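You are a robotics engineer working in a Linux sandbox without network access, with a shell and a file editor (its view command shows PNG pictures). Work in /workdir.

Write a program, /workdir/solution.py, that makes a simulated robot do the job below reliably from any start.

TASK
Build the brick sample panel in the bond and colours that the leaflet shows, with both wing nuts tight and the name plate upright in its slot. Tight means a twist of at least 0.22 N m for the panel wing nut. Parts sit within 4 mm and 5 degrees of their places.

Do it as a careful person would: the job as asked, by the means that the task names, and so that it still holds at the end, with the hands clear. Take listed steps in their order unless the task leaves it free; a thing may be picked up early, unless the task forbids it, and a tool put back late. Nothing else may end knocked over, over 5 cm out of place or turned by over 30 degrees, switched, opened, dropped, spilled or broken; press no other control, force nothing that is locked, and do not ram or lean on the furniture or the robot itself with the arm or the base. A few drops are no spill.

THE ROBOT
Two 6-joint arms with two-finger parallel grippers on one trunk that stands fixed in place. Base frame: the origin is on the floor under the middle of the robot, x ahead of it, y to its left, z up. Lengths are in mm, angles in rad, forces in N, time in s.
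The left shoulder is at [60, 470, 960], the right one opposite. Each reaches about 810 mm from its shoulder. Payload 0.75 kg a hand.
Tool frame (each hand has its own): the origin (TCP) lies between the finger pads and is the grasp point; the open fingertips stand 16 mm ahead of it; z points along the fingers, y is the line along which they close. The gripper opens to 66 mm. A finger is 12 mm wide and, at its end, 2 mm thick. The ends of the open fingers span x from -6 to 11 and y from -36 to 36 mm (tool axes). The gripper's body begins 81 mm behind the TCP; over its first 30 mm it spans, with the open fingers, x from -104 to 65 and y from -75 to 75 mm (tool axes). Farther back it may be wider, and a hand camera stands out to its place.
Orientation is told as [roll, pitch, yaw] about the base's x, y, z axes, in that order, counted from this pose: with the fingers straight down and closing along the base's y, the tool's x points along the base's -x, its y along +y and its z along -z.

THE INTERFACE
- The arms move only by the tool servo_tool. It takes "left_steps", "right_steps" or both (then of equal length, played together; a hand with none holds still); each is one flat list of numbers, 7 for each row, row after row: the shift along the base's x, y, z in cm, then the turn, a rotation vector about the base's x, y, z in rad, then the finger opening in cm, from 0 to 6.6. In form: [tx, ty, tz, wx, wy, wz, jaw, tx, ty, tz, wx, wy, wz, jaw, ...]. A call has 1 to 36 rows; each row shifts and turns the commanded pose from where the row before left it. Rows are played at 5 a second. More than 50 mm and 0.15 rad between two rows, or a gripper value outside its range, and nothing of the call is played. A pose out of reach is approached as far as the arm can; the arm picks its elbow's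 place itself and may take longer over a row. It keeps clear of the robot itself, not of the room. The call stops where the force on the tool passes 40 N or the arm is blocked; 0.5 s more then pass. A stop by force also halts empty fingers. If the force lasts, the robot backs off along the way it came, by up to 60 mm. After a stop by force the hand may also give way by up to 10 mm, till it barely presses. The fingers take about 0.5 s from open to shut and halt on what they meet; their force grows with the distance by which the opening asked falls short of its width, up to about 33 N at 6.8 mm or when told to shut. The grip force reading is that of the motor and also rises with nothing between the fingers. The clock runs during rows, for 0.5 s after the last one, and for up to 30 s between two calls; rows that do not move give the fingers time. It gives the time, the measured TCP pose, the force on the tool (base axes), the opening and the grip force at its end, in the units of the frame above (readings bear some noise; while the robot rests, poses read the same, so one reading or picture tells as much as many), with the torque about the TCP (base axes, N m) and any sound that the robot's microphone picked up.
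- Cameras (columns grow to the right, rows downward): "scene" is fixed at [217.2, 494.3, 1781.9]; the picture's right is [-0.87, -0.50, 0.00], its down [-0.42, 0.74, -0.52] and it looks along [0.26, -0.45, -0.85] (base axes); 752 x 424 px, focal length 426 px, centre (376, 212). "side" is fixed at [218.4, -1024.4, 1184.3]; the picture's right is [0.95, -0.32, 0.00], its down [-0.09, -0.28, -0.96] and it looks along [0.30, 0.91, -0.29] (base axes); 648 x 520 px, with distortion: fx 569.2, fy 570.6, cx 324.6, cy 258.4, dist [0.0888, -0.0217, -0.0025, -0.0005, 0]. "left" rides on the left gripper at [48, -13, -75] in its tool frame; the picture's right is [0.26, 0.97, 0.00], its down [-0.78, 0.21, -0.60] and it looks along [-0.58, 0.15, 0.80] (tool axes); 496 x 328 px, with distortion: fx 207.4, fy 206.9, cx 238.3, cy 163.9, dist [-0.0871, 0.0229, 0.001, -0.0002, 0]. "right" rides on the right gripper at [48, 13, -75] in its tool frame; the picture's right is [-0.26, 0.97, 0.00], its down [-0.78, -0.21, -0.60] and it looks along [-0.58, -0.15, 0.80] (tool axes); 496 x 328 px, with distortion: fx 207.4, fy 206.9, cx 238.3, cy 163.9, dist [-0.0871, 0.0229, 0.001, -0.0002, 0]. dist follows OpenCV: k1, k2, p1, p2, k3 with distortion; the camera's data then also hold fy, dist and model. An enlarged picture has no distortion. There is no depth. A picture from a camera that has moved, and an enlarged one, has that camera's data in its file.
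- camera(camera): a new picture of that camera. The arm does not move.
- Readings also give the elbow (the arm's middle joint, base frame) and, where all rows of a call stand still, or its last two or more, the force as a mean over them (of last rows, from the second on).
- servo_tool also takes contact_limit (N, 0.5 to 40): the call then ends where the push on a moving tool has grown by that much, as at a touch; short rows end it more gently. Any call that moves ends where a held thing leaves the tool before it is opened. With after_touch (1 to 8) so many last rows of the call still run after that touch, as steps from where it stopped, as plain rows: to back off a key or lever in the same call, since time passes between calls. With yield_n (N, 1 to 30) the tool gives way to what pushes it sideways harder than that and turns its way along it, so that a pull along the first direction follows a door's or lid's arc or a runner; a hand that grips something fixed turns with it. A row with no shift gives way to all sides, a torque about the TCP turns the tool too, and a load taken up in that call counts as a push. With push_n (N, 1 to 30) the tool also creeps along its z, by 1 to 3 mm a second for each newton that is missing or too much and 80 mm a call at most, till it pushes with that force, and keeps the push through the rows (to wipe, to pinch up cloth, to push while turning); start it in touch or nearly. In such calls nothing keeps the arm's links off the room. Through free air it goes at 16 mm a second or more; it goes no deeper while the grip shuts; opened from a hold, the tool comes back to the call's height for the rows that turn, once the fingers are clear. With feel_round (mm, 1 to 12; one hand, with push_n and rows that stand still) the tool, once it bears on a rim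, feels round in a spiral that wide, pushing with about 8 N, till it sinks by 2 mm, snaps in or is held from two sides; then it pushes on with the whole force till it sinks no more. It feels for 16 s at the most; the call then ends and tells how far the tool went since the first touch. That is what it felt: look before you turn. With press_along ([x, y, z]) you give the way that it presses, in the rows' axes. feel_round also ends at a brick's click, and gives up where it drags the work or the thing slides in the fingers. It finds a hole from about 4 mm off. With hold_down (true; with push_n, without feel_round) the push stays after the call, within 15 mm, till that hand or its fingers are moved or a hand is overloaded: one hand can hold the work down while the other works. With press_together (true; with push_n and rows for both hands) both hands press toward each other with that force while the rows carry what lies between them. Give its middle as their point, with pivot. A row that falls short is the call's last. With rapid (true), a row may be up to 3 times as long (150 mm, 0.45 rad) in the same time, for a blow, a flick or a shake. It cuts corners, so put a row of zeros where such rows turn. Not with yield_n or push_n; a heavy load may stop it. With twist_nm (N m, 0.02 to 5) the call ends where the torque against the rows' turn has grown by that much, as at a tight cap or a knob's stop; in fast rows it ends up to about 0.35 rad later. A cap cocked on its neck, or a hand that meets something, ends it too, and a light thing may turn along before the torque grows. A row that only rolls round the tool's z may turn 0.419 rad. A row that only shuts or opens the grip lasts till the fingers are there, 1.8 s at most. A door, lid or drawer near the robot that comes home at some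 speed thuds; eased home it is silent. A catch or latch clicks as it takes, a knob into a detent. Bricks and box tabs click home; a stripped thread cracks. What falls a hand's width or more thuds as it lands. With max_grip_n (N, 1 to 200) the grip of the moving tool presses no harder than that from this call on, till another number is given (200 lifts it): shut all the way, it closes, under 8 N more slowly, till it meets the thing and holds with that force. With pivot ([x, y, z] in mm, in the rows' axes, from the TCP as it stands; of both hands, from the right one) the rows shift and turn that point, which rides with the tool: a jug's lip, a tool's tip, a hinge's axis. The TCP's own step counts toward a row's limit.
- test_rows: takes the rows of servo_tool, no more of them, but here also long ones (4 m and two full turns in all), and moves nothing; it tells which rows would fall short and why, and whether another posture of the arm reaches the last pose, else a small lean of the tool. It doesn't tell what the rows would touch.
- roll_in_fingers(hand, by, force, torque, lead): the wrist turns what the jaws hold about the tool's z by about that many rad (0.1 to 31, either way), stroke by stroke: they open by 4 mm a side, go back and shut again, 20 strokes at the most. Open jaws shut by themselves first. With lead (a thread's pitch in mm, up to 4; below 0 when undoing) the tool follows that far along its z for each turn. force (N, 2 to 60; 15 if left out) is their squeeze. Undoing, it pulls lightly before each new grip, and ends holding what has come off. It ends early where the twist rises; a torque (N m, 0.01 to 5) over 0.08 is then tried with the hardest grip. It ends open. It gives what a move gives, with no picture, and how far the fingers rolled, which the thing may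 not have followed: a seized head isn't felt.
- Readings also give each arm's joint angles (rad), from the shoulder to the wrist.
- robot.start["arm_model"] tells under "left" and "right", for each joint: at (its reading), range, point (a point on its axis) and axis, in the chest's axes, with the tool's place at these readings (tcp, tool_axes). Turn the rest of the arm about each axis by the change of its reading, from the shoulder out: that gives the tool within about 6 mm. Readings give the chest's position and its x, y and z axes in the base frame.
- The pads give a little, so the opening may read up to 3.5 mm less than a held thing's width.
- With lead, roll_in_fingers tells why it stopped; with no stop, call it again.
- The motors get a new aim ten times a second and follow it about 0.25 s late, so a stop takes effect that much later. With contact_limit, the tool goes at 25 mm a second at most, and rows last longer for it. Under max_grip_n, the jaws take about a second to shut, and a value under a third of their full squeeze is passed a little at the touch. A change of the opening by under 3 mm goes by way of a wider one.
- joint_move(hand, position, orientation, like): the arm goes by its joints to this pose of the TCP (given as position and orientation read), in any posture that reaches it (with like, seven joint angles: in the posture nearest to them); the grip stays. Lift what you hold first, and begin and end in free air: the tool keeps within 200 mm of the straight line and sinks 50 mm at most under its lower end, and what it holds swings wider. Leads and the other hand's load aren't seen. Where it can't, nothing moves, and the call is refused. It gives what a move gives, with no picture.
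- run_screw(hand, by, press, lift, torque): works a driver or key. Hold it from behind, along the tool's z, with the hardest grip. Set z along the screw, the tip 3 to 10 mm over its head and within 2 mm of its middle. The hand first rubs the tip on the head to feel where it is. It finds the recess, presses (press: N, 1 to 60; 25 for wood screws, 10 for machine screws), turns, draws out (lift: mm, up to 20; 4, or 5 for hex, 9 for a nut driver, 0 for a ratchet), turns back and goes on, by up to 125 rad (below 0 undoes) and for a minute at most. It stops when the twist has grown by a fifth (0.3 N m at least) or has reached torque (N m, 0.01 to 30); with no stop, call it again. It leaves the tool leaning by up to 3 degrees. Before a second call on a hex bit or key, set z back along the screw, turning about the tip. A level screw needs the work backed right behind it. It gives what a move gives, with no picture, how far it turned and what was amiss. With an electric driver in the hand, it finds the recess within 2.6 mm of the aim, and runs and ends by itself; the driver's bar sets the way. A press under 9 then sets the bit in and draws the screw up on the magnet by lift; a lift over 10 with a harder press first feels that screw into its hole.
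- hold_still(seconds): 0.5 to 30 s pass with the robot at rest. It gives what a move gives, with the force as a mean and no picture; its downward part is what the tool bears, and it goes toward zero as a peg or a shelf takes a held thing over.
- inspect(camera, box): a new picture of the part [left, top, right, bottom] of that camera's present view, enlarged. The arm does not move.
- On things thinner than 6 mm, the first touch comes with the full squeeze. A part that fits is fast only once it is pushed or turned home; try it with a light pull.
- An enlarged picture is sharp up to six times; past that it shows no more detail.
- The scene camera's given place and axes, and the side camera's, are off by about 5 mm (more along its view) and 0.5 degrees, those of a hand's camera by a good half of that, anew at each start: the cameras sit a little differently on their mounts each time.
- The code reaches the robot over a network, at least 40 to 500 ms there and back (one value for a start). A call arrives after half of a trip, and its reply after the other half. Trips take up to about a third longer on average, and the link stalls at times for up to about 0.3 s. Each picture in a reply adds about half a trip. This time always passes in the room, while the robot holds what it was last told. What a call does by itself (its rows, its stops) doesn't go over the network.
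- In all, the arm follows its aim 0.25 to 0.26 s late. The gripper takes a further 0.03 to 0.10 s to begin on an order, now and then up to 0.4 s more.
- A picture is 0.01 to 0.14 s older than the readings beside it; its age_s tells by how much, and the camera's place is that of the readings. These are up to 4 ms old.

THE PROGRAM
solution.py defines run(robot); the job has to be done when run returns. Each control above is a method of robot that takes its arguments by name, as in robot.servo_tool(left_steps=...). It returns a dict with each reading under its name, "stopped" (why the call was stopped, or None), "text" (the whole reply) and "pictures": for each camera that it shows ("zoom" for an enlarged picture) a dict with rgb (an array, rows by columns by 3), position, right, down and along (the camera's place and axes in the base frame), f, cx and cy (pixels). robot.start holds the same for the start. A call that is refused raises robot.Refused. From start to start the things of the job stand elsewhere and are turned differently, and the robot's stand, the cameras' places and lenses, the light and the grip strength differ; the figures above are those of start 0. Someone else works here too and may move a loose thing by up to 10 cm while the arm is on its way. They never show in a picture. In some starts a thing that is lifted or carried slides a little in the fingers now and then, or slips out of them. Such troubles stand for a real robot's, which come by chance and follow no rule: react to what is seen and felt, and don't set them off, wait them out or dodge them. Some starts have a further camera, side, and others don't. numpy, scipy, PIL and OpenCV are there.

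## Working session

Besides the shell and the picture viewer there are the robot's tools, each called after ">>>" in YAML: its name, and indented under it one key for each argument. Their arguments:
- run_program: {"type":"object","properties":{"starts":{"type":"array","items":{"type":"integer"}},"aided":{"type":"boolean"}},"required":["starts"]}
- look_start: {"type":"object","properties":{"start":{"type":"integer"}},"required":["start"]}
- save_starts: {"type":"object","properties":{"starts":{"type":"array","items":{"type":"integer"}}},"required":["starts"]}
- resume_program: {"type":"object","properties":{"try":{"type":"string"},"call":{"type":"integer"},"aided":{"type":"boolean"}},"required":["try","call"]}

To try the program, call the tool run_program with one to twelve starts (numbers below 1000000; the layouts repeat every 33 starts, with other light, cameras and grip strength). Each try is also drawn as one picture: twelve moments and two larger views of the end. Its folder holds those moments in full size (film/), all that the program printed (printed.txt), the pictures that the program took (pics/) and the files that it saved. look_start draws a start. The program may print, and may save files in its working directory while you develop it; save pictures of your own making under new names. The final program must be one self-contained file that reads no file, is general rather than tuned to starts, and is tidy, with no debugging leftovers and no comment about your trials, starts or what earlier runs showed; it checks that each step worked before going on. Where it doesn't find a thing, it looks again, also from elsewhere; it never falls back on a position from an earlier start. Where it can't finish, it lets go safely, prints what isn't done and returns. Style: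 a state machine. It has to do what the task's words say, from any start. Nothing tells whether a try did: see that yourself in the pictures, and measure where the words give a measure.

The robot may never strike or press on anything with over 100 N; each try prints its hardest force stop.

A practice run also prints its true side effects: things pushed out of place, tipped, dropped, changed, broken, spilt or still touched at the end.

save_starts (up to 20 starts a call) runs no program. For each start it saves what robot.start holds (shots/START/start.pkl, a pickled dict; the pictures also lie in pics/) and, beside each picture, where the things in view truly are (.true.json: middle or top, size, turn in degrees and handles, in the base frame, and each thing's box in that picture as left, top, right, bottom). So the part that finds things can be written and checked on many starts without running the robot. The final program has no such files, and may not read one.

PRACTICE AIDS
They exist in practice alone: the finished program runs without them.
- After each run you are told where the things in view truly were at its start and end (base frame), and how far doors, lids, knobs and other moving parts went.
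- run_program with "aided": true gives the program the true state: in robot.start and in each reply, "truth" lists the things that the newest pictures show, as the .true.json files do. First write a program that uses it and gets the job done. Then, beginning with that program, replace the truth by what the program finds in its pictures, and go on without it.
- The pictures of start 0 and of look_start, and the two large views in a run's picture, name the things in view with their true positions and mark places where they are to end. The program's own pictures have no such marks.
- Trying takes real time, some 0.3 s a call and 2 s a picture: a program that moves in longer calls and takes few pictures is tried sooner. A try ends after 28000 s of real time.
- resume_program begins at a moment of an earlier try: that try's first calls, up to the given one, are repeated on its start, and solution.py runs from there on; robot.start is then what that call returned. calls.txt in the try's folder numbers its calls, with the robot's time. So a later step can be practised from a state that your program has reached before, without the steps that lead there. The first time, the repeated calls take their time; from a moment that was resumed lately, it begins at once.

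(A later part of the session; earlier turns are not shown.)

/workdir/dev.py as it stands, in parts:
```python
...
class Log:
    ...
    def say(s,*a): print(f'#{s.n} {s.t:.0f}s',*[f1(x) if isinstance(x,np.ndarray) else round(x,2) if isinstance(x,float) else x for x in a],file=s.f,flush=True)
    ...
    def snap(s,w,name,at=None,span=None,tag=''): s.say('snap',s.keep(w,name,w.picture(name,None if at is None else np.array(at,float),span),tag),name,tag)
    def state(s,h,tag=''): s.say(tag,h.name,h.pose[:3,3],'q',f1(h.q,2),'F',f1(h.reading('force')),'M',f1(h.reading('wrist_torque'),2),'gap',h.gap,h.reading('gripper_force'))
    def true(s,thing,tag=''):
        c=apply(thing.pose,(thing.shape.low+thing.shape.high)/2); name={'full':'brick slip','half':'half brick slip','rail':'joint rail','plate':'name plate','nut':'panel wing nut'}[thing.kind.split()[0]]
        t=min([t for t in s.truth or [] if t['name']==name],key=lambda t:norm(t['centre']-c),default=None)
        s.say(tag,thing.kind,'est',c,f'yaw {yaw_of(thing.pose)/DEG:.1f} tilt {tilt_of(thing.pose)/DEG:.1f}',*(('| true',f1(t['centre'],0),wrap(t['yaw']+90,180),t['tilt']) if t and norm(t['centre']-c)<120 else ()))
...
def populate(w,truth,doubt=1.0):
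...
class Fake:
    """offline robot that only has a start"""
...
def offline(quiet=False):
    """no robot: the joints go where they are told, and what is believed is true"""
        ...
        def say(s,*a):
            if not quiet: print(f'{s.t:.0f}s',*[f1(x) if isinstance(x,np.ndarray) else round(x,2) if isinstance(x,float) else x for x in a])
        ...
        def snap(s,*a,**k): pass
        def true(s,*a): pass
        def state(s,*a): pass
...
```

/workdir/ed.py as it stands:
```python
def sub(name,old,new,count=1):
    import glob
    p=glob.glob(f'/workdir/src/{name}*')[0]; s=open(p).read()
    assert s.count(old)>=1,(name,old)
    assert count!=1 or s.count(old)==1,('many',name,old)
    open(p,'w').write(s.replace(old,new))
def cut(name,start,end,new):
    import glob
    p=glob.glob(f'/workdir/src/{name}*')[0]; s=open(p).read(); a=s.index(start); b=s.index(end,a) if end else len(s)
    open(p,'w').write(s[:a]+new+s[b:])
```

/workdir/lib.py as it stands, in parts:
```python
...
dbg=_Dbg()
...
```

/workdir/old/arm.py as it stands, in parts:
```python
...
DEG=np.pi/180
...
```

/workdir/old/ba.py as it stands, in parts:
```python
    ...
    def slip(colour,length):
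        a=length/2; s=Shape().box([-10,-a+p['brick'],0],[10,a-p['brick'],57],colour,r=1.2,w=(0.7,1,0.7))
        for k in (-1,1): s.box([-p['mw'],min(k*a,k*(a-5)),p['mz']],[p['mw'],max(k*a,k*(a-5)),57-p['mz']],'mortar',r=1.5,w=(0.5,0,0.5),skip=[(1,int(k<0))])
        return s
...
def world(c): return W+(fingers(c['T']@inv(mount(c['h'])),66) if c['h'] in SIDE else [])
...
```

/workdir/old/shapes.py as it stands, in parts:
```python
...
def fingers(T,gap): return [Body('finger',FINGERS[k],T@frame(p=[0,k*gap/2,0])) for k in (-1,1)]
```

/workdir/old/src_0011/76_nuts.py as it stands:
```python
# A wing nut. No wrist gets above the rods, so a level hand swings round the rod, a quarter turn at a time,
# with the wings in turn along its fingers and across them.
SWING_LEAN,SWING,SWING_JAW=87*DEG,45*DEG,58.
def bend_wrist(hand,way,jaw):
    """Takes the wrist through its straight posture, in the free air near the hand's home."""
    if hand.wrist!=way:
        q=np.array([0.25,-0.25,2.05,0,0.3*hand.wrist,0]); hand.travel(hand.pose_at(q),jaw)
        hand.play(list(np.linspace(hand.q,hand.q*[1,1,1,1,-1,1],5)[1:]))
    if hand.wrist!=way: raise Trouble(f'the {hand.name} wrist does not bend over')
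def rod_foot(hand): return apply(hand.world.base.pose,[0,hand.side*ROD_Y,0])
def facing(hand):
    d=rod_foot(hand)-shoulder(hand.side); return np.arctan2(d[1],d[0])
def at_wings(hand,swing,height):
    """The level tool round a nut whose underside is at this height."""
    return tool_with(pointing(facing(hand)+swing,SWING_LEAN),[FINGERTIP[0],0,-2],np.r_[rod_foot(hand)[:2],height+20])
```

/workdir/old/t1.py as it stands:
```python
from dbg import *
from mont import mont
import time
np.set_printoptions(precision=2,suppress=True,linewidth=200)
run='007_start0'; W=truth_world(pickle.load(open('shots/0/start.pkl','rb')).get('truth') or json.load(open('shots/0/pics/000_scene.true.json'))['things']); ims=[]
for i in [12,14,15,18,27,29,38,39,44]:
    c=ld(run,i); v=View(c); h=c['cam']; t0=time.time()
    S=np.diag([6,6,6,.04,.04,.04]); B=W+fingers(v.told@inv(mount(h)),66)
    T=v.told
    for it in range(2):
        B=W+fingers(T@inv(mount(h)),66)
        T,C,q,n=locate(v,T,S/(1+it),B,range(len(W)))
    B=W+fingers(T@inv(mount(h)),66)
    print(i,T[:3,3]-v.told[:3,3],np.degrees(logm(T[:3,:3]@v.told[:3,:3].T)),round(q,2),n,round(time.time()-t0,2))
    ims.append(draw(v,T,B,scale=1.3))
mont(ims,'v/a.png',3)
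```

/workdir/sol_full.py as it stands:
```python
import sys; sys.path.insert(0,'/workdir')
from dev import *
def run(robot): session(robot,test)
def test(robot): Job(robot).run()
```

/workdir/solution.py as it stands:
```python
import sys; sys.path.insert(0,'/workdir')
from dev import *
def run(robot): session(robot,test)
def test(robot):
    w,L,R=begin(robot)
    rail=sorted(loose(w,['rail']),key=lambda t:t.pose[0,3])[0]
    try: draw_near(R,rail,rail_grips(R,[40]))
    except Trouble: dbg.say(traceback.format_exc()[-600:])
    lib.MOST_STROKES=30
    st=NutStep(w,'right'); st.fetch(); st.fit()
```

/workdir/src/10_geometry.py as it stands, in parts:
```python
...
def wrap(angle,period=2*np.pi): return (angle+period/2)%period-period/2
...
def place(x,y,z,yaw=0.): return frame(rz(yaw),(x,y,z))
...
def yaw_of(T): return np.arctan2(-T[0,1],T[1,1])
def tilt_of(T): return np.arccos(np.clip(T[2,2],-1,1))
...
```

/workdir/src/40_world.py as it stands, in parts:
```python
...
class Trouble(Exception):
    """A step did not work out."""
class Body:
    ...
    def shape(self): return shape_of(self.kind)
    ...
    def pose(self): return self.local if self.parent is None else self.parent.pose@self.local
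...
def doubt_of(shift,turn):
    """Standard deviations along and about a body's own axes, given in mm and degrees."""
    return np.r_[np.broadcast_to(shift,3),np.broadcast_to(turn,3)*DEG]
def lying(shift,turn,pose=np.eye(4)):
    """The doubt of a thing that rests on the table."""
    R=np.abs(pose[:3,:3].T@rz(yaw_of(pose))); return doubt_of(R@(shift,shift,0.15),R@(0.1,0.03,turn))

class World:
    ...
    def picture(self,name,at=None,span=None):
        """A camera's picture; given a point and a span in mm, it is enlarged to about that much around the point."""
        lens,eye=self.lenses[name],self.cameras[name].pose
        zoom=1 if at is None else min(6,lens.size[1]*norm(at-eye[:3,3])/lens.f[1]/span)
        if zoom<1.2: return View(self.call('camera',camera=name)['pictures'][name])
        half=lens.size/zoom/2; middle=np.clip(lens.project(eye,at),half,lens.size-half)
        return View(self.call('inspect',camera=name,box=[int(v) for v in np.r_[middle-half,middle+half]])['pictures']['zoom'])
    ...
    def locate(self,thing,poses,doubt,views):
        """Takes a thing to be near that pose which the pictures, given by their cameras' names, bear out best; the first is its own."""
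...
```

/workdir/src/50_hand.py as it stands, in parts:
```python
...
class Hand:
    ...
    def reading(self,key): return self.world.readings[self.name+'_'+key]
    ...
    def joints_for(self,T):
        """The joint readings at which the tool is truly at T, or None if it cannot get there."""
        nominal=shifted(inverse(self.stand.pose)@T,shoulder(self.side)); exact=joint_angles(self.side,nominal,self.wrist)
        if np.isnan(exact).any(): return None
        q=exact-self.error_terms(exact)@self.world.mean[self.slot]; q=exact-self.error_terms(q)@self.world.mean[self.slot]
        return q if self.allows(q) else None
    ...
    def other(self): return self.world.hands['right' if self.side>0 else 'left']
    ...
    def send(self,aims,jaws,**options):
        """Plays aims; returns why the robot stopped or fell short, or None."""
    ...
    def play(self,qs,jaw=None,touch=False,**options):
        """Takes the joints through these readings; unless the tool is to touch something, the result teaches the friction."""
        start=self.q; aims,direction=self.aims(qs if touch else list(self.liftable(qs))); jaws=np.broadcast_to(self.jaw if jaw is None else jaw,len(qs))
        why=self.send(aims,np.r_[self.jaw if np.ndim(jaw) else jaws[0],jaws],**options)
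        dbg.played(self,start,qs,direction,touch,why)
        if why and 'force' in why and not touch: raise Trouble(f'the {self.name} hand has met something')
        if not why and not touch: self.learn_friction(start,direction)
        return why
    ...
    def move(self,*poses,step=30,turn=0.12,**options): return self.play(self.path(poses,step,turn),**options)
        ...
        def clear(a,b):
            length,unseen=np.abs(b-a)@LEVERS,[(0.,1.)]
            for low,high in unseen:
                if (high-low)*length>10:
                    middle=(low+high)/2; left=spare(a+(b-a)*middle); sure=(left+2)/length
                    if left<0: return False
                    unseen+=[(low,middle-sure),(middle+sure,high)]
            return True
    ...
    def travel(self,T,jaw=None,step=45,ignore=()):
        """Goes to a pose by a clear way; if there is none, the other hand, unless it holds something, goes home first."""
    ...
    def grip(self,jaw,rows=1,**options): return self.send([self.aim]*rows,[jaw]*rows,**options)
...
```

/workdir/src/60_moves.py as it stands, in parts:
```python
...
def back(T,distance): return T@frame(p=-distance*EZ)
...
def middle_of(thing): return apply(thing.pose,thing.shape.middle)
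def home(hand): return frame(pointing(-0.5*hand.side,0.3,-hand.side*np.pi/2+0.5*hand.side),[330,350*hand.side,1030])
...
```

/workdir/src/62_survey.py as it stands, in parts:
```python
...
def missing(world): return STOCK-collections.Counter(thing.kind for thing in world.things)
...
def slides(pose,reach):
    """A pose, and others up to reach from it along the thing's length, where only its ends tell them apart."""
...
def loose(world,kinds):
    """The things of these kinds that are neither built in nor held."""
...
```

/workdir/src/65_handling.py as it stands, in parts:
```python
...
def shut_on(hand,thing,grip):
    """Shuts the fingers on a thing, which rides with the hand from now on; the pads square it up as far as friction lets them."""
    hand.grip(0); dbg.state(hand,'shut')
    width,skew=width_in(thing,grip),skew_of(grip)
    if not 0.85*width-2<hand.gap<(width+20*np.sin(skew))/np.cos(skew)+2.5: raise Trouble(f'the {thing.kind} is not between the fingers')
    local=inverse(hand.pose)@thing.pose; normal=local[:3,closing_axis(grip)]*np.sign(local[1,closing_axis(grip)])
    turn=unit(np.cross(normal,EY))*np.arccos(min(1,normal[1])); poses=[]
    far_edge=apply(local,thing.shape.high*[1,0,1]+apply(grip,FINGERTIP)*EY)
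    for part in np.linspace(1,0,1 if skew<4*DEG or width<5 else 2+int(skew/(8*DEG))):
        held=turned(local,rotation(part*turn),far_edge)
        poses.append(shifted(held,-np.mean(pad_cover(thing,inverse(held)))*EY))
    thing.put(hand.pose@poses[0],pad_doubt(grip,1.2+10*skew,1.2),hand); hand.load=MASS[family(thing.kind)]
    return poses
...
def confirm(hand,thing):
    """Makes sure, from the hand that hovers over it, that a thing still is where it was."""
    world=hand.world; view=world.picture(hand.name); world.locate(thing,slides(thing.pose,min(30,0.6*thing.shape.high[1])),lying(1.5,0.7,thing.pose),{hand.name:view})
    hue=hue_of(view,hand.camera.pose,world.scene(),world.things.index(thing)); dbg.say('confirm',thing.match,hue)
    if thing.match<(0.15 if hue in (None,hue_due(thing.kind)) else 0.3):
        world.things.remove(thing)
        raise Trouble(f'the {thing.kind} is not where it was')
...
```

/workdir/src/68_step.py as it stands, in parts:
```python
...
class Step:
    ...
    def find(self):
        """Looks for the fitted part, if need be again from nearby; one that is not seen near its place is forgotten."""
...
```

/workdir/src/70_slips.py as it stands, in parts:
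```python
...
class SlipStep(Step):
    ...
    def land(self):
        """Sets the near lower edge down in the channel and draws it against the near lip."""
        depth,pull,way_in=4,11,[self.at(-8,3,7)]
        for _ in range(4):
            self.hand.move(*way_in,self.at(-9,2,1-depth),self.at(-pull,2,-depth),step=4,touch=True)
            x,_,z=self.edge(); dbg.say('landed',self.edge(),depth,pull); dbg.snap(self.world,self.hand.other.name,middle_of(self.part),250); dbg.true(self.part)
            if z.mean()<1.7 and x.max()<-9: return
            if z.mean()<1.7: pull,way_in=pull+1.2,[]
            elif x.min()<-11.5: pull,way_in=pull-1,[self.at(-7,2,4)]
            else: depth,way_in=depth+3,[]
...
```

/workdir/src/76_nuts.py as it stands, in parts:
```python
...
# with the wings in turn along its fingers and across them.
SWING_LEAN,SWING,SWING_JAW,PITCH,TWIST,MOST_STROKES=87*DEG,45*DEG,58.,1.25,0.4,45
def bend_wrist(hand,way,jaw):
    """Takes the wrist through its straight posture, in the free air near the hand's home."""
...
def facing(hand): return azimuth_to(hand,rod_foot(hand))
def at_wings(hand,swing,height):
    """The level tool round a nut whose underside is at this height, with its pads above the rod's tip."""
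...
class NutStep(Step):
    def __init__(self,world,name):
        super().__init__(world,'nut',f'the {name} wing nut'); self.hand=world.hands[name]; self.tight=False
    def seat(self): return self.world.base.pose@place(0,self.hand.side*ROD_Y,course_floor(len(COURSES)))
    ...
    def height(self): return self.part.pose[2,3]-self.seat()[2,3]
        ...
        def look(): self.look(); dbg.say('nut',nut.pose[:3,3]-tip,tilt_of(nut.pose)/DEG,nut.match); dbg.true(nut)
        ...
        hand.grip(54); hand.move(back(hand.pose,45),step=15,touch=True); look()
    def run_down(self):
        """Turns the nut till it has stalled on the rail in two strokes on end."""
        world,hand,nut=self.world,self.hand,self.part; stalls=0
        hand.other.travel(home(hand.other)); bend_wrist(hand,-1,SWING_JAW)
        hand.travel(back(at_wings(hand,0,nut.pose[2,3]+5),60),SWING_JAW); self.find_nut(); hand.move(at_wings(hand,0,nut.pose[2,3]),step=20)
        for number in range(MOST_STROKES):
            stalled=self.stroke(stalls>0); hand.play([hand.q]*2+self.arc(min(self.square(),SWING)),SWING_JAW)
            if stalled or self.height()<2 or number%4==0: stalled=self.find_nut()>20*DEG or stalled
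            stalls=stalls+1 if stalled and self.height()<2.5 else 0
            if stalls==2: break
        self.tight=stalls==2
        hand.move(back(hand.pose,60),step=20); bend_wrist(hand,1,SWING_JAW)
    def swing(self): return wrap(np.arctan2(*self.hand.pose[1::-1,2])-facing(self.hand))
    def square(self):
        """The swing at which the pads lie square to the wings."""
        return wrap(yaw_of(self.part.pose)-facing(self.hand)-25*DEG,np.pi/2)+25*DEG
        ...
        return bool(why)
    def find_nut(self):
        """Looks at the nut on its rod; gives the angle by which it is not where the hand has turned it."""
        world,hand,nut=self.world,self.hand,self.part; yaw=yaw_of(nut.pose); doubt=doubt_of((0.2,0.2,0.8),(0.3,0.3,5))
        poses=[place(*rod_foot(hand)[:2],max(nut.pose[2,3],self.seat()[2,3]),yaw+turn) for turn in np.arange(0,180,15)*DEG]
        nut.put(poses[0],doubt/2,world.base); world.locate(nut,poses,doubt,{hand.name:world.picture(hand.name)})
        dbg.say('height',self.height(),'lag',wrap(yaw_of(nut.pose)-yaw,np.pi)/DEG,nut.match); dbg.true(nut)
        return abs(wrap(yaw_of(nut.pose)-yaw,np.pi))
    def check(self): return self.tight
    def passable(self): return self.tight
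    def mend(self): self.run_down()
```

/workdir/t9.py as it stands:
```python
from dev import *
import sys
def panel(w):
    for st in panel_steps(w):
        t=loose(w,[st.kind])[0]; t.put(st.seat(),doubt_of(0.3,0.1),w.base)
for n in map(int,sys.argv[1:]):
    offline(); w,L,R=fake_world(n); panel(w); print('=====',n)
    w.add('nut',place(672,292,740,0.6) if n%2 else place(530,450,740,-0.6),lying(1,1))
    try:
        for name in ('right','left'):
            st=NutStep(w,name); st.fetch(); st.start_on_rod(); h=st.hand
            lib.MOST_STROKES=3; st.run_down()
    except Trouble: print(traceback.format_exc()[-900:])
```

```bash
cd /workdir && cat ed.py && python3 - <<'E'
from ed import *
sub('65',"""world=hand.world; view=world.picture(hand.name); world.locate(thing,slides(thing.pose,min(30,0.6*thing.shape.high[1])),lying(1.5,0.7,thing.pose),{hand.name:view})""",
"""world=hand.world; view=world.picture(hand.name); reach=0 if thing.kind=='rail' else min(30,0.6*thing.shape.high[1])
    world.locate(thing,slides(thing.pose,reach),lying(1.5,0.7,thing.pose),{hand.name:view})""")
sub('76',"""SWING_LEAN,SWING,SWING_JAW,PITCH,TWIST,MOST_STROKES=87*DEG,45*DEG,58.,1.25,0.4,45""",
"""SWING_LEAN,SWING,SWING_JAW,PITCH,MOST_STROKES=87*DEG,45*DEG,58.,1.25,50
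TWIST,SOFT_GRIP,FULL_GRIP=0.3,16.,200.""")
sub('76',"self.hand=world.hands[name]; self.tight=False","self.hand=world.hands[name]; self.tight,self.idle_twists=False,[]")
cut('76',"    def run_down(self):","    def swing(self):",'''    def run_down(self):
        """Spins the nut down till it stalls, and then turns it on slowly till its twist is felt."""
        hand,nut=self.hand,self.part; stalled=self.tight=False
        hand.other.travel(home(hand.other)); bend_wrist(hand,-1,SWING_JAW)
        hand.travel(back(at_wings(hand,0,nut.pose[2,3]+5),60),SWING_JAW); self.find_nut(); hand.move(at_wings(hand,0,nut.pose[2,3]),step=20)
        for number in range(MOST_STROKES):
            if stalled:
                self.tight=self.tighten(); hand.grip(SWING_JAW,2,max_grip_n=FULL_GRIP); self.find_nut(); stalled=False
                if self.tight: break
            else:
                stalled=not self.spin(); hand.play([hand.q]*2+self.arc(SWING),SWING_JAW,max_grip_n=FULL_GRIP)
                if stalled or number%8==7:
                    lag=self.find_nut(); stalled=lag>10*DEG or stalled and self.height()<3
        hand.move(back(hand.pose,60),step=20); bend_wrist(hand,1,SWING_JAW)
''')
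cut('76',"    def square(self):","    def find_nut(self):",'''    def wings(self):
        """A swing at which the wings lie along the fingers."""
        return yaw_of(self.part.pose)+np.pi/2-facing(self.hand)
    def joints_at(self,swing): return self.hand.joints_for(at_wings(self.hand,swing,self.part.pose[2,3]))
    def arc(self,end,turn=0.135):
        qs=list(map(self.joints_at,np.linspace(self.swing(),end,int(abs(end-self.swing())/turn)+2)[1:]))
        if any(q is None for q in qs): raise Trouble(f'the {self.hand.name} hand cannot swing round the rod')
        return qs
    def twist(self): return self.hand.reading('wrist_torque')[2]
    def note_turn(self,turn):
        self.part.put(self.part.pose@place(0,0,turn*PITCH/2/np.pi,turn),doubt_of((0.2,0.2,0.5),(0.3,0.3,5)),self.world.base)
    def spin(self):
        """One quick stroke; tells whether the nut has followed. Along the wings a soft grip limits the twist, across them the pads slip."""
        hand=self.hand; square=wrap(self.wings()-25*DEG,np.pi/2)+25*DEG; along=abs(wrap(self.wings()-square,np.pi))<np.pi/4
        if abs(self.swing()-min(square,SWING))>5*DEG: hand.play(self.arc(min(square,SWING)))
        dbg.say('start',self.swing()/DEG,square/DEG,along,(hand.pose-at_wings(hand,self.swing(),self.part.pose[2,3]))[:3,3],np.array(hand.reading('wrist_torque'))*100)
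        aims=[hand.aim]*2+hand.aims(self.arc(-SWING))[0][1:]
        why=hand.send(aims+aims[-1:],[0]*(len(aims)+1),twist_nm=TWIST,max_grip_n=SOFT_GRIP if along else FULL_GRIP); dbg.state(hand,f'end at {self.swing()/DEG:.0f} {why}')
        self.note_turn(self.swing()-square); followed=not why and (hand.gap<WING_THICK+1 if along else hand.gap>33)
        if followed: self.idle_twists.append(self.twist())
        return followed
    def tighten(self):
        """One stroke in small steps, in which the squeeze, too, turns the nut onward; tells whether the nut's twist was felt."""
        hand=self.hand; step=8*DEG; idle=np.median(self.idle_twists or [0.15])
        wide=next((swing for swing in (55*DEG,50*DEG) if all(self.joints_at(k*(swing+DEG)) is not None for k in (-1,1))),SWING)
        wings=(self.wings()+wide-step)%np.pi-wide+step; start=min(wings,wide); along=wings-start<55*DEG
        hand.play(self.arc(start)); hand.grip(0,max_grip_n=SOFT_GRIP if along else FULL_GRIP); dbg.state(hand,f'tighten {wings/DEG:.0f} {start/DEG:.0f} {idle}')
        for swing in np.linspace(start,-wide,int((start+wide)/step)+2)[1:]:
            hand.play(self.arc(swing,0.05),touch=True); dbg.state(hand,f'at {self.swing()/DEG:.0f}')
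            if self.twist()-idle>TWIST: break
        self.note_turn(self.swing()-start-(wings-start)*(hand.gap<WING_THICK+4))
        return self.twist()-idle>TWIST
''')
cut('76',"    def check(self)","    def mend(self)",'''    def check(self): return self.tight and self.height()<3.5
    def passable(self): return self.tight
''')
sub('65',"hand.grip(0); dbg.state(hand,'shut')","hand.grip(0,max_grip_n=FULL_GRIP); dbg.state(hand,'shut')") if 0 else None
E
sed -n 45,110p src/76_nuts.py | cut -c1-120 | head -5; OMP_NUM_THREADS=1 python3 t9.py 0 2>&1 | tail -20
```

```text
def sub(name,old,new,count=1):
    import glob
    p=glob.glob(f'/workdir/src/{name}*')[0]; s=open(p).read()
    assert s.count(old)>=1,(name,old)
    assert count!=1 or s.count(old)==1,('many',name,old)
    open(p,'w').write(s.replace(old,new))
def cut(name,start,end,new):
    import glob
    p=glob.glob(f'/workdir/src/{name}*')[0]; s=open(p).read(); a=s.index(start); b=s.index(end,a) if end else len(s)
    open(p,'w').write(s[:a]+new+s[b:])
        swing=self.swing_in(inverse(nut.local)); dbg.say('swing',swing/DEG)
        def look(): self.look(); dbg.say('nut',nut.pose[:3,3]-tip,tilt_of(nut.pose)/DEG,nut.match); dbg.true(nut)
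        watch(hand.other,[tip,tip+30*EZ],tip+[-130,-170*hand.side,50],room_needed(hand,[self.on_rod(k*swing,z) for k in 
        hand.travel(self.on_rod(swing,20)); nut.loosen(pad_doubt(inverse(nut.local),2,5)); look()
        for _ in range(4):
49s height 7.95 lag 0.0 0.7
49s start 45.0 45.0 True [0.0 0.0 0.0] [1.0 2.0 0.0]
54s height 7.95 lag 0.0 0.7
54s start 45.0 45.0 True [0.0 0.0 0.0] [1.0 2.0 0.0]
59s height 7.95 lag 0.0 0.7
66s pick nut left [530.0 450.0 740.0] z [0.7 0.0 -0.7] skew 0.0
71s confirm 0.7 None
73s miss [0.0 0.0 0.0]
76s swing 15.0
83s nut [0.0 0.0 20.0] 0.0 0.7
84s nut [0.0 -0.0 4.0] 0.0 0.7
86s nut [-0.0 0.0 -9.0] 0.0 0.7
90s nut [0.0 0.0 -6.0] 0.0 0.7
101s height 8.0 lag 0.0 0.7
103s start -15.0 -15.0 False [-0.0 -0.0 0.0] [1.0 1.0 -1.0]
108s height 8.0 lag 0.0 0.7
111s start -15.0 -15.0 False [0.0 0.0 0.0] [1.0 1.0 -1.0]
115s height 8.0 lag 0.0 0.7
118s start -15.0 -15.0 False [0.0 0.0 0.0] [1.0 1.0 -1.0]
122s height 8.0 lag 0.0 0.7
```

```bash
cd /workdir && python3 - <<'E'
from ed import *
sub('76',"""        self.note_turn(self.swing()-square); followed=""","""        if hand.gap<1:
            self.find()
            raise Trouble(f'the fingers have missed {self.name}')
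        self.note_turn(self.swing()-square); followed=""")
sub('70',"; dbg.snap(self.world,self.hand.other.name,middle_of(self.part),250); dbg.true(self.part)","")
sub('76',"""        def look(): self.look(); dbg.say('nut',nut.pose[:3,3]-tip,tilt_of(nut.pose)/DEG,nut.match); dbg.true(nut)
""","")
import re
p='/workdir/src/76_nuts.py'; s=open(p).read()
s=s.replace("; look()","; self.look(); dbg.say('nut',nut.pose[:3,3]-tip,tilt_of(nut.pose)/DEG,nut.match)")
open(p,'w').write(s)
E
ls shots; cat t1.py; cat > t17.py <<'E'
from dev import *
import sys,io,contextlib
offline(True)
def spin(s):
    s.hand.play(s.arc(SWING)); s.hand.play(s.arc(-SWING)); s.part.put(s.seat(),doubt_of(0.2,0.2),s.world.base); return False
def tighten(s): s.hand.play(s.arc(-SWING)); return True
NutStep.spin,NutStep.tighten=spin,tighten
said=[]
dbg.to.say=lambda *a: said.append(a)
for n in map(int,sys.argv[1:]):
    t0=time.time(); dbg.to.t=0; dbg.to.looks=0; said.clear()
    r=Fake(n); r.Refused=KeyError; job=Job(r); w=job.world; populate(w,r.truth)
    if len(loose(w,['nut']))<2: w.add('nut',place(672,292,740,0.6) if n%2 else place(530,450,740,-0.6),lying(1,1))
    Job.survey=lambda j:j.choose; Job.start=lambda j:j.choose
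    print('=====',n,dict(missing(w)),w.base.pose[:2,3]); job.run()
    print(f'sim {dbg.to.t:.0f} looks {dbg.to.looks} cpu {time.time()-t0:.0f} picks',sum(a[0]=='pick' for a in said),[a[1] for a in said if a[0]=='pick' and (a[1]=='DRAW' or a[-1]>4)],flush=True)
E
(OMP_NUM_THREADS=1 timeout 500 python3 t17.py 0 1 2 3 4 5 6 7 8 9 > o1.txt 2>&1 &  OMP_NUM_THREADS=1 timeout 500 python3 t17.py 10 11 12 13 14 15 16 17 18 19 > o2.txt 2>&1; wait); cat o1.txt o2.txt
```

```text
0
1
10
11
12
13
14
15
16
17
18
19
2
3
33
34
35
36
37
38
4
5
6
7
8
9
from dev import *
import sys,io,contextlib
route=Hand.route
def timed(h,goal,*a):
    t=time.time(); r=route(h,goal,*a)
    if time.time()-t>1 or r is None: print('ROUTE',h.name,f'{time.time()-t:.1f}s',r and len(r),f1(h.pose[:3,3],0),f1(h.q),'->',f1(h.pose_at(goal)[:3,3],0),f1(goal),'rooms',f1([h.clearance(*a)(q) for q in (h.q,goal)]))
    return r
Hand.route=timed
for n in map(int,sys.argv[1:]):
    offline(); w,L,R=fake_world(n); t0=time.time(); out=io.StringIO(); err=''
    with contextlib.redirect_stdout(out):
        try:
            for step in panel_steps(w): print('STEP',step.name); step.fetch(); step.fit()
        except Trouble as e: err=f'{step.name}: {e}'; print(traceback.format_exc()[-700:])
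    open(f'v/off{n}.txt','w').write(out.getvalue()); lines=out.getvalue().split('\n')
    print(n,w.base.pose[:2,3],f'{dbg.to.t:.0f}s cpu {time.time()-t0:.0f}','picks',sum(' pick ' in l for l in lines),'skews',[l.split()[-1] for l in lines if ' pick ' in l and not l.endswith(' 0.0')],'leans',[int(float(l.split()[2][1:])+.5) for l in lines if 's lean' in l][::2]+[0 for _ in ()],err,flush=True)
===== 0 {} [670. -60.]
sim 630 looks 192 cpu 56 picks 21 ['half red', 'DRAW', 'plate']
===== 1 {} [670. -60.]
sim 649 looks 196 cpu 73 picks 23 ['half red', 'DRAW', 'DRAW', 'plate', 'nut']
===== 2 {} [620. -10.]
sim 627 looks 192 cpu 60 picks 21 ['half red', 'DRAW']
===== 3 {} [620. -10.]
sim 637 looks 196 cpu 45 picks 22 ['DRAW']
===== 4 {} [670. -60.]
sim 632 looks 192 cpu 53 picks 21 ['half red', 'DRAW', 'plate']
===== 5 {} [620. -10.]
sim 639 looks 196 cpu 49 picks 22 ['DRAW']
===== 6 {} [620. -10.]
sim 620 looks 192 cpu 60 picks 20 []
===== 7 {} [620. -10.]
sim 643 looks 200 cpu 52 picks 22 []
===== 10 {} [620. -10.]
sim 613 looks 192 cpu 69 picks 20 ['half red']
===== 11 {} [620. -10.]
sim 646 looks 200 cpu 71 picks 22 []
===== 12 {} [620. -10.]
sim 624 looks 192 cpu 65 picks 21 ['half red', 'DRAW']
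===== 13 {} [620. -10.]
sim 649 looks 200 cpu 50 picks 23 ['DRAW']
===== 14 {} [620. -10.]
sim 620 looks 192 cpu 46 picks 21 ['DRAW']
===== 15 {} [620. -10.]
sim 634 looks 196 cpu 49 picks 22 ['DRAW']
===== 16 {} [620. -60.]
sim 642 looks 196 cpu 69 picks 22 ['half red', 'DRAW']
===== 17 {} [670. -60.]
sim 660 looks 200 cpu 79 picks 23 ['half red', 'DRAW', 'plate', 'nut']
```

```bash
cd /workdir && cp sol_full.py solution.py
```

```text
(no output)
```

>>> run_program:
  starts: [20]

```text
start 20: the program ran to its end; ended at 1122 s after 634 calls; force stops 0; side effects: none; picture: runs/050_start20/film.png
truly, at the start (base frame, mm): brick slip middle [355.0, 319.0, 768.0], turned -92.0 degrees; brick slip middle [420.0, -448.0, 768.0], turned -91.0 degrees; joint rail middle [339.0, -61.0, 746.0], turned -92.0 degrees; half brick slip middle [513.0, 273.0, 768.0], turned -93.0 degrees; brick slip middle [349.0, -454.0, 768.0], turned -98.0 degrees; half brick slip middle [701.0, 260.0, 768.0], turned -99.0 degrees; joint rail middle [407.0, -71.0, 746.0], turned -91.0 degrees; brick slip middle [464.0, 332.0, 768.0], turned -87.0 degrees; brick slip middle [471.0, -404.0, 768.0], turned -82.0 degrees; joint rail middle [466.0, -44.0, 746.0], turned -92.0 degrees; half brick slip middle [529.0, -371.0, 768.0], turned -96.0 degrees; brick slip middle [414.0, 291.0, 768.0], turned -91.0 degrees; half brick slip middle [587.0, -380.0, 768.0], turned -81.0 degrees; joint rail middle [536.0, -59.0, 746.0], turned -91.0 degrees; name plate middle [640.0, 275.0, 768.0], turned -90.0 degrees; panel wing nut middle [584.0, -515.0, 751.0], turned -70.0 degrees
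truly, at the end (base frame, mm): brick slip middle [620.0, 43.0, 782.0], turned -90.0 degrees; brick slip middle [620.0, -163.0, 782.0], turned -90.0 degrees; joint rail middle [620.0, -60.0, 814.0], turned -90.0 degrees; half brick slip middle [620.0, 94.0, 845.0], turned -90.0 degrees; brick slip middle [620.0, -59.0, 845.0], turned -90.0 degrees; half brick slip middle [620.0, -213.0, 845.0], turned -90.0 degrees; joint rail middle [621.0, -61.0, 877.0], turned -90.0 degrees; brick slip middle [683.0, 40.0, 750.0], turned -91.0 degrees; brick slip middle [405.0, -2.0, 768.0], turned -90.0 degrees; joint rail middle [466.0, -44.0, 746.0], turned -92.0 degrees; half brick slip middle [529.0, -371.0, 768.0], turned -96.0 degrees; brick slip middle [414.0, 291.0, 768.0], turned -91.0 degrees; half brick slip middle [587.0, -380.0, 768.0], turned -81.0 degrees; joint rail middle [536.0, -59.0, 746.0], turned -91.0 degrees; name plate middle [640.0, 275.0, 768.0], turned -90.0 degrees; panel wing nut middle [584.0, -515.0, 751.0], turned -70.0 degrees
Trouble: the half red has left the fingers
Trouble: stopped in row 1 (left hand): the held thing left the tool; the commanded pose is now the measured one
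Trouble: the full brown is not between the fingers
Trouble: no full brown comes within reach of the right hand
Trouble: no full brown comes within reach of the right hand
Trouble: no full brown comes within reach of the right hand
Trouble: no full brown comes within reach of the right hand
Not done: the full brown slip 1 of course 3
Not done: the full brown slip 2 of course 3
Not done: the rail on course 3
Not done: the half buff slip 1 of course 4
Not done: the full red slip 2 of course 4
Not done: the half buff slip 3 of course 4
Not done: the rail on course 4
Not done: the name plate
Not done: the right wing nut
Not done: the left wing nut
```

```bash
cd /workdir; ./lg "^$" | grep -nE "MARK|STATE|TROUBLE|Trouble:|rel |pick|TEXT|missing|landed" | cut -c1-220
```

```text
2:#0 0s STATE start the full brown slip 1 of course 1
5:#2 2s STATE survey the full brown slip 1 of course 1
36:#16 64s missing {}
37:#16 64s STATE choose the full brown slip 1 of course 1
38:#16 64s STATE fetch the full brown slip 1 of course 1
41:#16 64s pick full brown left [352.9 320.8 740.0] z [0.0 -0.5 -0.9] skew 0.0
49:#24 79s STATE fit the full brown slip 1 of course 1
59:#38 102s landed [-10.2 -9.8 -102.3 100.7 2.1 -0.0] 4 11
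60:#41 108s STATE check the full brown slip 1 of course 1
64:#43 108s rel [0.5 -0.4 0.3] [0.0 -0.4 0.3] 0.78
65:#43 108s MARK  real 187s
66:#43 108s STATE choose the full brown slip 2 of course 1
67:#43 108s STATE fetch the full brown slip 2 of course 1
70:#43 108s pick full brown right [416.8 -446.6 740.0] z [0.0 0.0 -1.0] skew 0.0
78:#51 125s STATE fit the full brown slip 2 of course 1
90:#65 149s landed [-9.4 -10.7 -100.9 102.1 0.2 0.4] 4 11
91:#68 155s STATE check the full brown slip 2 of course 1
95:#70 155s rel [-0.1 0.6 0.1] [0.1 -0.5 -0.0] 0.58
96:#70 155s MARK  real 260s
97:#70 155s STATE choose the rail on course 1
98:#70 155s STATE review the rail on course 1
101:#71 155s STATE choose the rail on course 1
102:#71 155s STATE fetch the rail on course 1
103:#71 155s pick rail left [336.3 -59.7 740.0] z [0.0 -0.5 -0.9] skew 0.0
122:#99 200s STATE fit the rail on course 1
136:#122 242s STATE check the rail on course 1
140:#124 242s rel [0.3 0.2 0.5] [-0.2 -0.0 -0.0] 0.66
141:#124 242s MARK  real 441s
142:#124 242s STATE choose the half red slip 1 of course 2
143:#124 242s STATE fetch the half red slip 1 of course 2
146:#124 242s pick half red left [509.6 275.4 740.0] z [0.0 -0.2 -1.0] skew 0.0
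154:#132 258s STATE fit the half red slip 1 of course 2
164:#142 275s landed [-10.1 -9.6 -52.0 49.5 1.7 0.8] 4 11
165:#145 281s STATE check the half red slip 1 of course 2
169:#147 281s rel [0.2 0.2 -0.1] [0.0 -0.7 0.1] 0.69
170:#147 281s MARK  real 510s
171:#147 281s STATE choose the full buff slip 2 of course 2
172:#147 281s STATE fetch the full buff slip 2 of course 2
175:#147 281s pick full buff right [346.6 -452.2 740.0] z [0.0 0.6 -0.8] skew 0.0
183:#155 300s STATE fit the full buff slip 2 of course 2
193:#167 321s landed [-9.2 -7.4 -100.8 102.2 -0.7 0.6] 4 11
194:#168 323s landed [-9.5 -8.7 -101.1 101.9 -0.4 0.4] 4 12.2
195:#169 324s landed [-10.1 -10.3 -102.3 100.7 0.8 1.2] 4 13.4
196:#172 330s STATE check the full buff slip 2 of course 2
200:#174 330s rel [-0.4 -0.3 0.5] [0.0 -0.7 0.2] 0.63
201:#174 330s MARK  real 573s
202:#174 330s STATE choose the half red slip 3 of course 2
203:#174 330s STATE fetch the half red slip 3 of course 2
207:#174 330s pick half red left [698.0 261.8 739.7] z [0.3 -0.4 -0.8] skew 20.11
215:#183 359s TROUBLE h
222:    giver,thing,grip=way_to_bring(hand.world,things,any_grips); pick(giver,thing,grip)
224:  File "/workdir/src/65_handling.py", line 72, in pick
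227:lib.Trouble: the half red has left the fingers
229:#184 359s STATE recover the half red slip 3 of course 2
230:#184 359s STATE survey the half red slip 3 of course 2
231:#185 361s TEXT ['stopped in row 1 (left hand): the held thing left the tool; the commanded pose is now the measured one']
232:#186 362s TROUBLE          ~~~~~^^
245:lib.Trouble: stopped in row 1 (left hand): the held thing left the tool; the commanded pose is now the measured one
247:#187 362s STATE recover the half red slip 3 of course 2
248:#187 362s STATE survey the half red slip 3 of course 2
253:#193 373s missing {}
254:#193 373s STATE choose the half red slip 3 of course 2
255:#193 373s STATE fetch the half red slip 3 of course 2
259:#193 373s pick half red left [702.4 244.5 740.0] z [0.4 -0.5 -0.8] skew 21.19
277:#218 437s pick half red right [362.9 -5.0 740.0] z [0.0 0.0 -1.0] skew 0.0
285:#225 452s STATE fit the half red slip 3 of course 2
297:#238 474s landed [-9.6 -10.0 -50.5 51.0 0.4 0.7] 4 11
298:#241 480s STATE check the half red slip 3 of course 2
302:#243 480s rel [0.6 0.1 0.4] [0.1 -0.1 0.0] 0.63
303:#243 480s MARK  real 733s
304:#243 480s STATE choose the rail on course 2
305:#243 480s STATE review the rail on course 2
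308:#244 480s STATE choose the rail on course 2
309:#244 480s STATE fetch the rail on course 2
310:#244 480s pick rail left [404.5 -69.1 739.9] z [0.0 -0.5 -0.9] skew 0.0
329:#272 526s STATE fit the rail on course 2
343:#293 562s STATE check the rail on course 2
347:#295 562s rel [0.3 -0.5 0.4] [-0.0 -0.6 -0.1] 0.65
348:#295 562s MARK  real 819s
349:#295 562s STATE choose the full brown slip 1 of course 3
350:#295 562s STATE fetch the full brown slip 1 of course 3
353:#295 562s pick full brown left [461.3 333.7 740.1] z [0.0 -0.5 -0.9] skew 0.0
361:#306 583s STATE fit the full brown slip 1 of course 3
371:#319 607s landed [-16.3 -17.7 -101.1 101.9 4.1 2.2] 4 11
372:#320 609s landed [-17.4 -20.0 -101.2 101.8 2.9 1.6] 4 10
373:#321 611s landed [-16.3 -20.4 -100.5 102.5 3.7 2.1] 4 9
374:#322 614s landed [-12.6 -20.1 -98.8 104.0 4.4 1.6] 4 8
375:#325 620s STATE check the full brown slip 1 of course 3
381:#329 620s rel [-5.3 3.7 3.0] [-0.4 5.9 5.7] 0.65
382:#329 620s STATE mend the full brown slip 1 of course 3
387:#340 639s landed [-18.6 -20.6 -102.4 100.6 3.4 0.2] 4 11
388:#341 642s landed [-18.6 -16.8 -101.9 101.1 2.0 1.5] 4 10
389:#342 644s landed [-20.2 -17.3 -102.6 100.4 1.8 0.7] 4 9
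390:#345 650s TEXT ['heard: thud']
391:#345 650s STATE check the full brown slip 1 of course 3
395:#347 650s rel [-3.3 -0.8 -0.6] [-0.0 -5.4 -0.1] 0.37
396:#347 650s STATE mend the full brown slip 1 of course 3
398:#354 663s TROUBLE          ~~~~~~~~~~~~~~^^
405:lib.Trouble: the full brown is not between the fingers
407:#355 663s STATE recover the full brown slip 1 of course 3
408:#356 665s STATE survey the full brown slip 1 of course 3
411:#362 674s missing {}
412:#362 674s STATE choose the full brown slip 1 of course 3
413:#362 674s STATE fetch the full brown slip 1 of course 3
416:#362 674s pick full brown right [468.7 -401.8 740.0] z [0.0 0.0 -1.0] skew 0.0
429:#381 710s pick full brown right [404.3 -1.5 740.0] z [0.0 0.0 -1.0] skew 0.0
442:#403 744s pick full brown left [404.0 0.2 740.0] z [0.0 0.0 -1.0] skew 0.0
455:#424 779s TROUBLE nt call last):
457:    try: dbg.say('STATE',state.__name__,self.steps and self.step.name); state=state()
467:lib.Trouble: no full brown comes within reach of the right hand
469:#425 779s STATE recover the full brown slip 1 of course 3
470:#425 779s STATE survey the full brown slip 1 of course 3
473:#431 788s missing {}
474:#431 788s STATE choose the full brown slip 1 of course 3
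475:#431 788s STATE fetch the full brown slip 1 of course 3
478:#431 788s pick full brown left [401.8 0.2 740.0] z [0.0 0.0 -1.0] skew 0.0
491:#453 829s pick full brown left [402.3 0.1 740.0] z [0.0 0.0 -1.0] skew 0.0
504:#476 863s pick full brown left [403.1 0.9 740.0] z [0.0 0.0 -1.0] skew 0.0
517:#495 892s TROUBLE nt call last):
519:    try: dbg.say('STATE',state.__name__,self.steps and self.step.name); state=state()
529:lib.Trouble: no full brown comes within reach of the right hand
531:#496 892s STATE recover the full brown slip 1 of course 3
532:#496 892s STATE survey the full brown slip 1 of course 3
535:#502 899s missing {}
536:#502 899s STATE choose the full brown slip 1 of course 3
537:#502 899s STATE fetch the full brown slip 1 of course 3
540:#502 899s pick full brown right [404.5 -1.1 740.0] z [0.0 0.0 -1.0] skew 0.0
553:#520 935s pick full brown left [405.1 1.0 740.0] z [0.0 0.0 -1.0] skew 0.0
566:#542 971s pick full brown right [403.0 -0.9 740.0] z [0.0 0.0 -1.0] skew 0.0
579:#559 996s TROUBLE nt call last):
581:    try: dbg.say('STATE',state.__name__,self.steps and self.step.name); state=state()
591:lib.Trouble: no full brown comes within reach of the right hand
593:#560 996s STATE recover the full brown slip 1 of course 3
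594:#560 996s STATE survey the full brown slip 1 of course 3
597:#566 1008s missing {}
598:#566 1008s STATE choose the full brown slip 1 of course 3
599:#566 1008s STATE fetch the full brown slip 1 of course 3
602:#566 1008s pick full brown left [403.6 0.7 740.0] z [0.0 0.0 -1.0] skew 0.0
615:#591 1053s pick full brown right [401.6 -2.8 740.0] z [0.0 0.0 -1.0] skew 0.0
628:#609 1085s pick full brown left [403.6 1.5 740.0] z [0.0 0.0 -1.0] skew 0.0
641:#631 1119s TROUBLE nt call last):
643:    try: dbg.say('STATE',state.__name__,self.steps and self.step.name); state=state()
653:lib.Trouble: no full brown comes within reach of the right hand
655:#632 1119s STATE give_up the full brown slip 1 of course 3
656:#632 1119s STATE finish the full brown slip 1 of course 3
```

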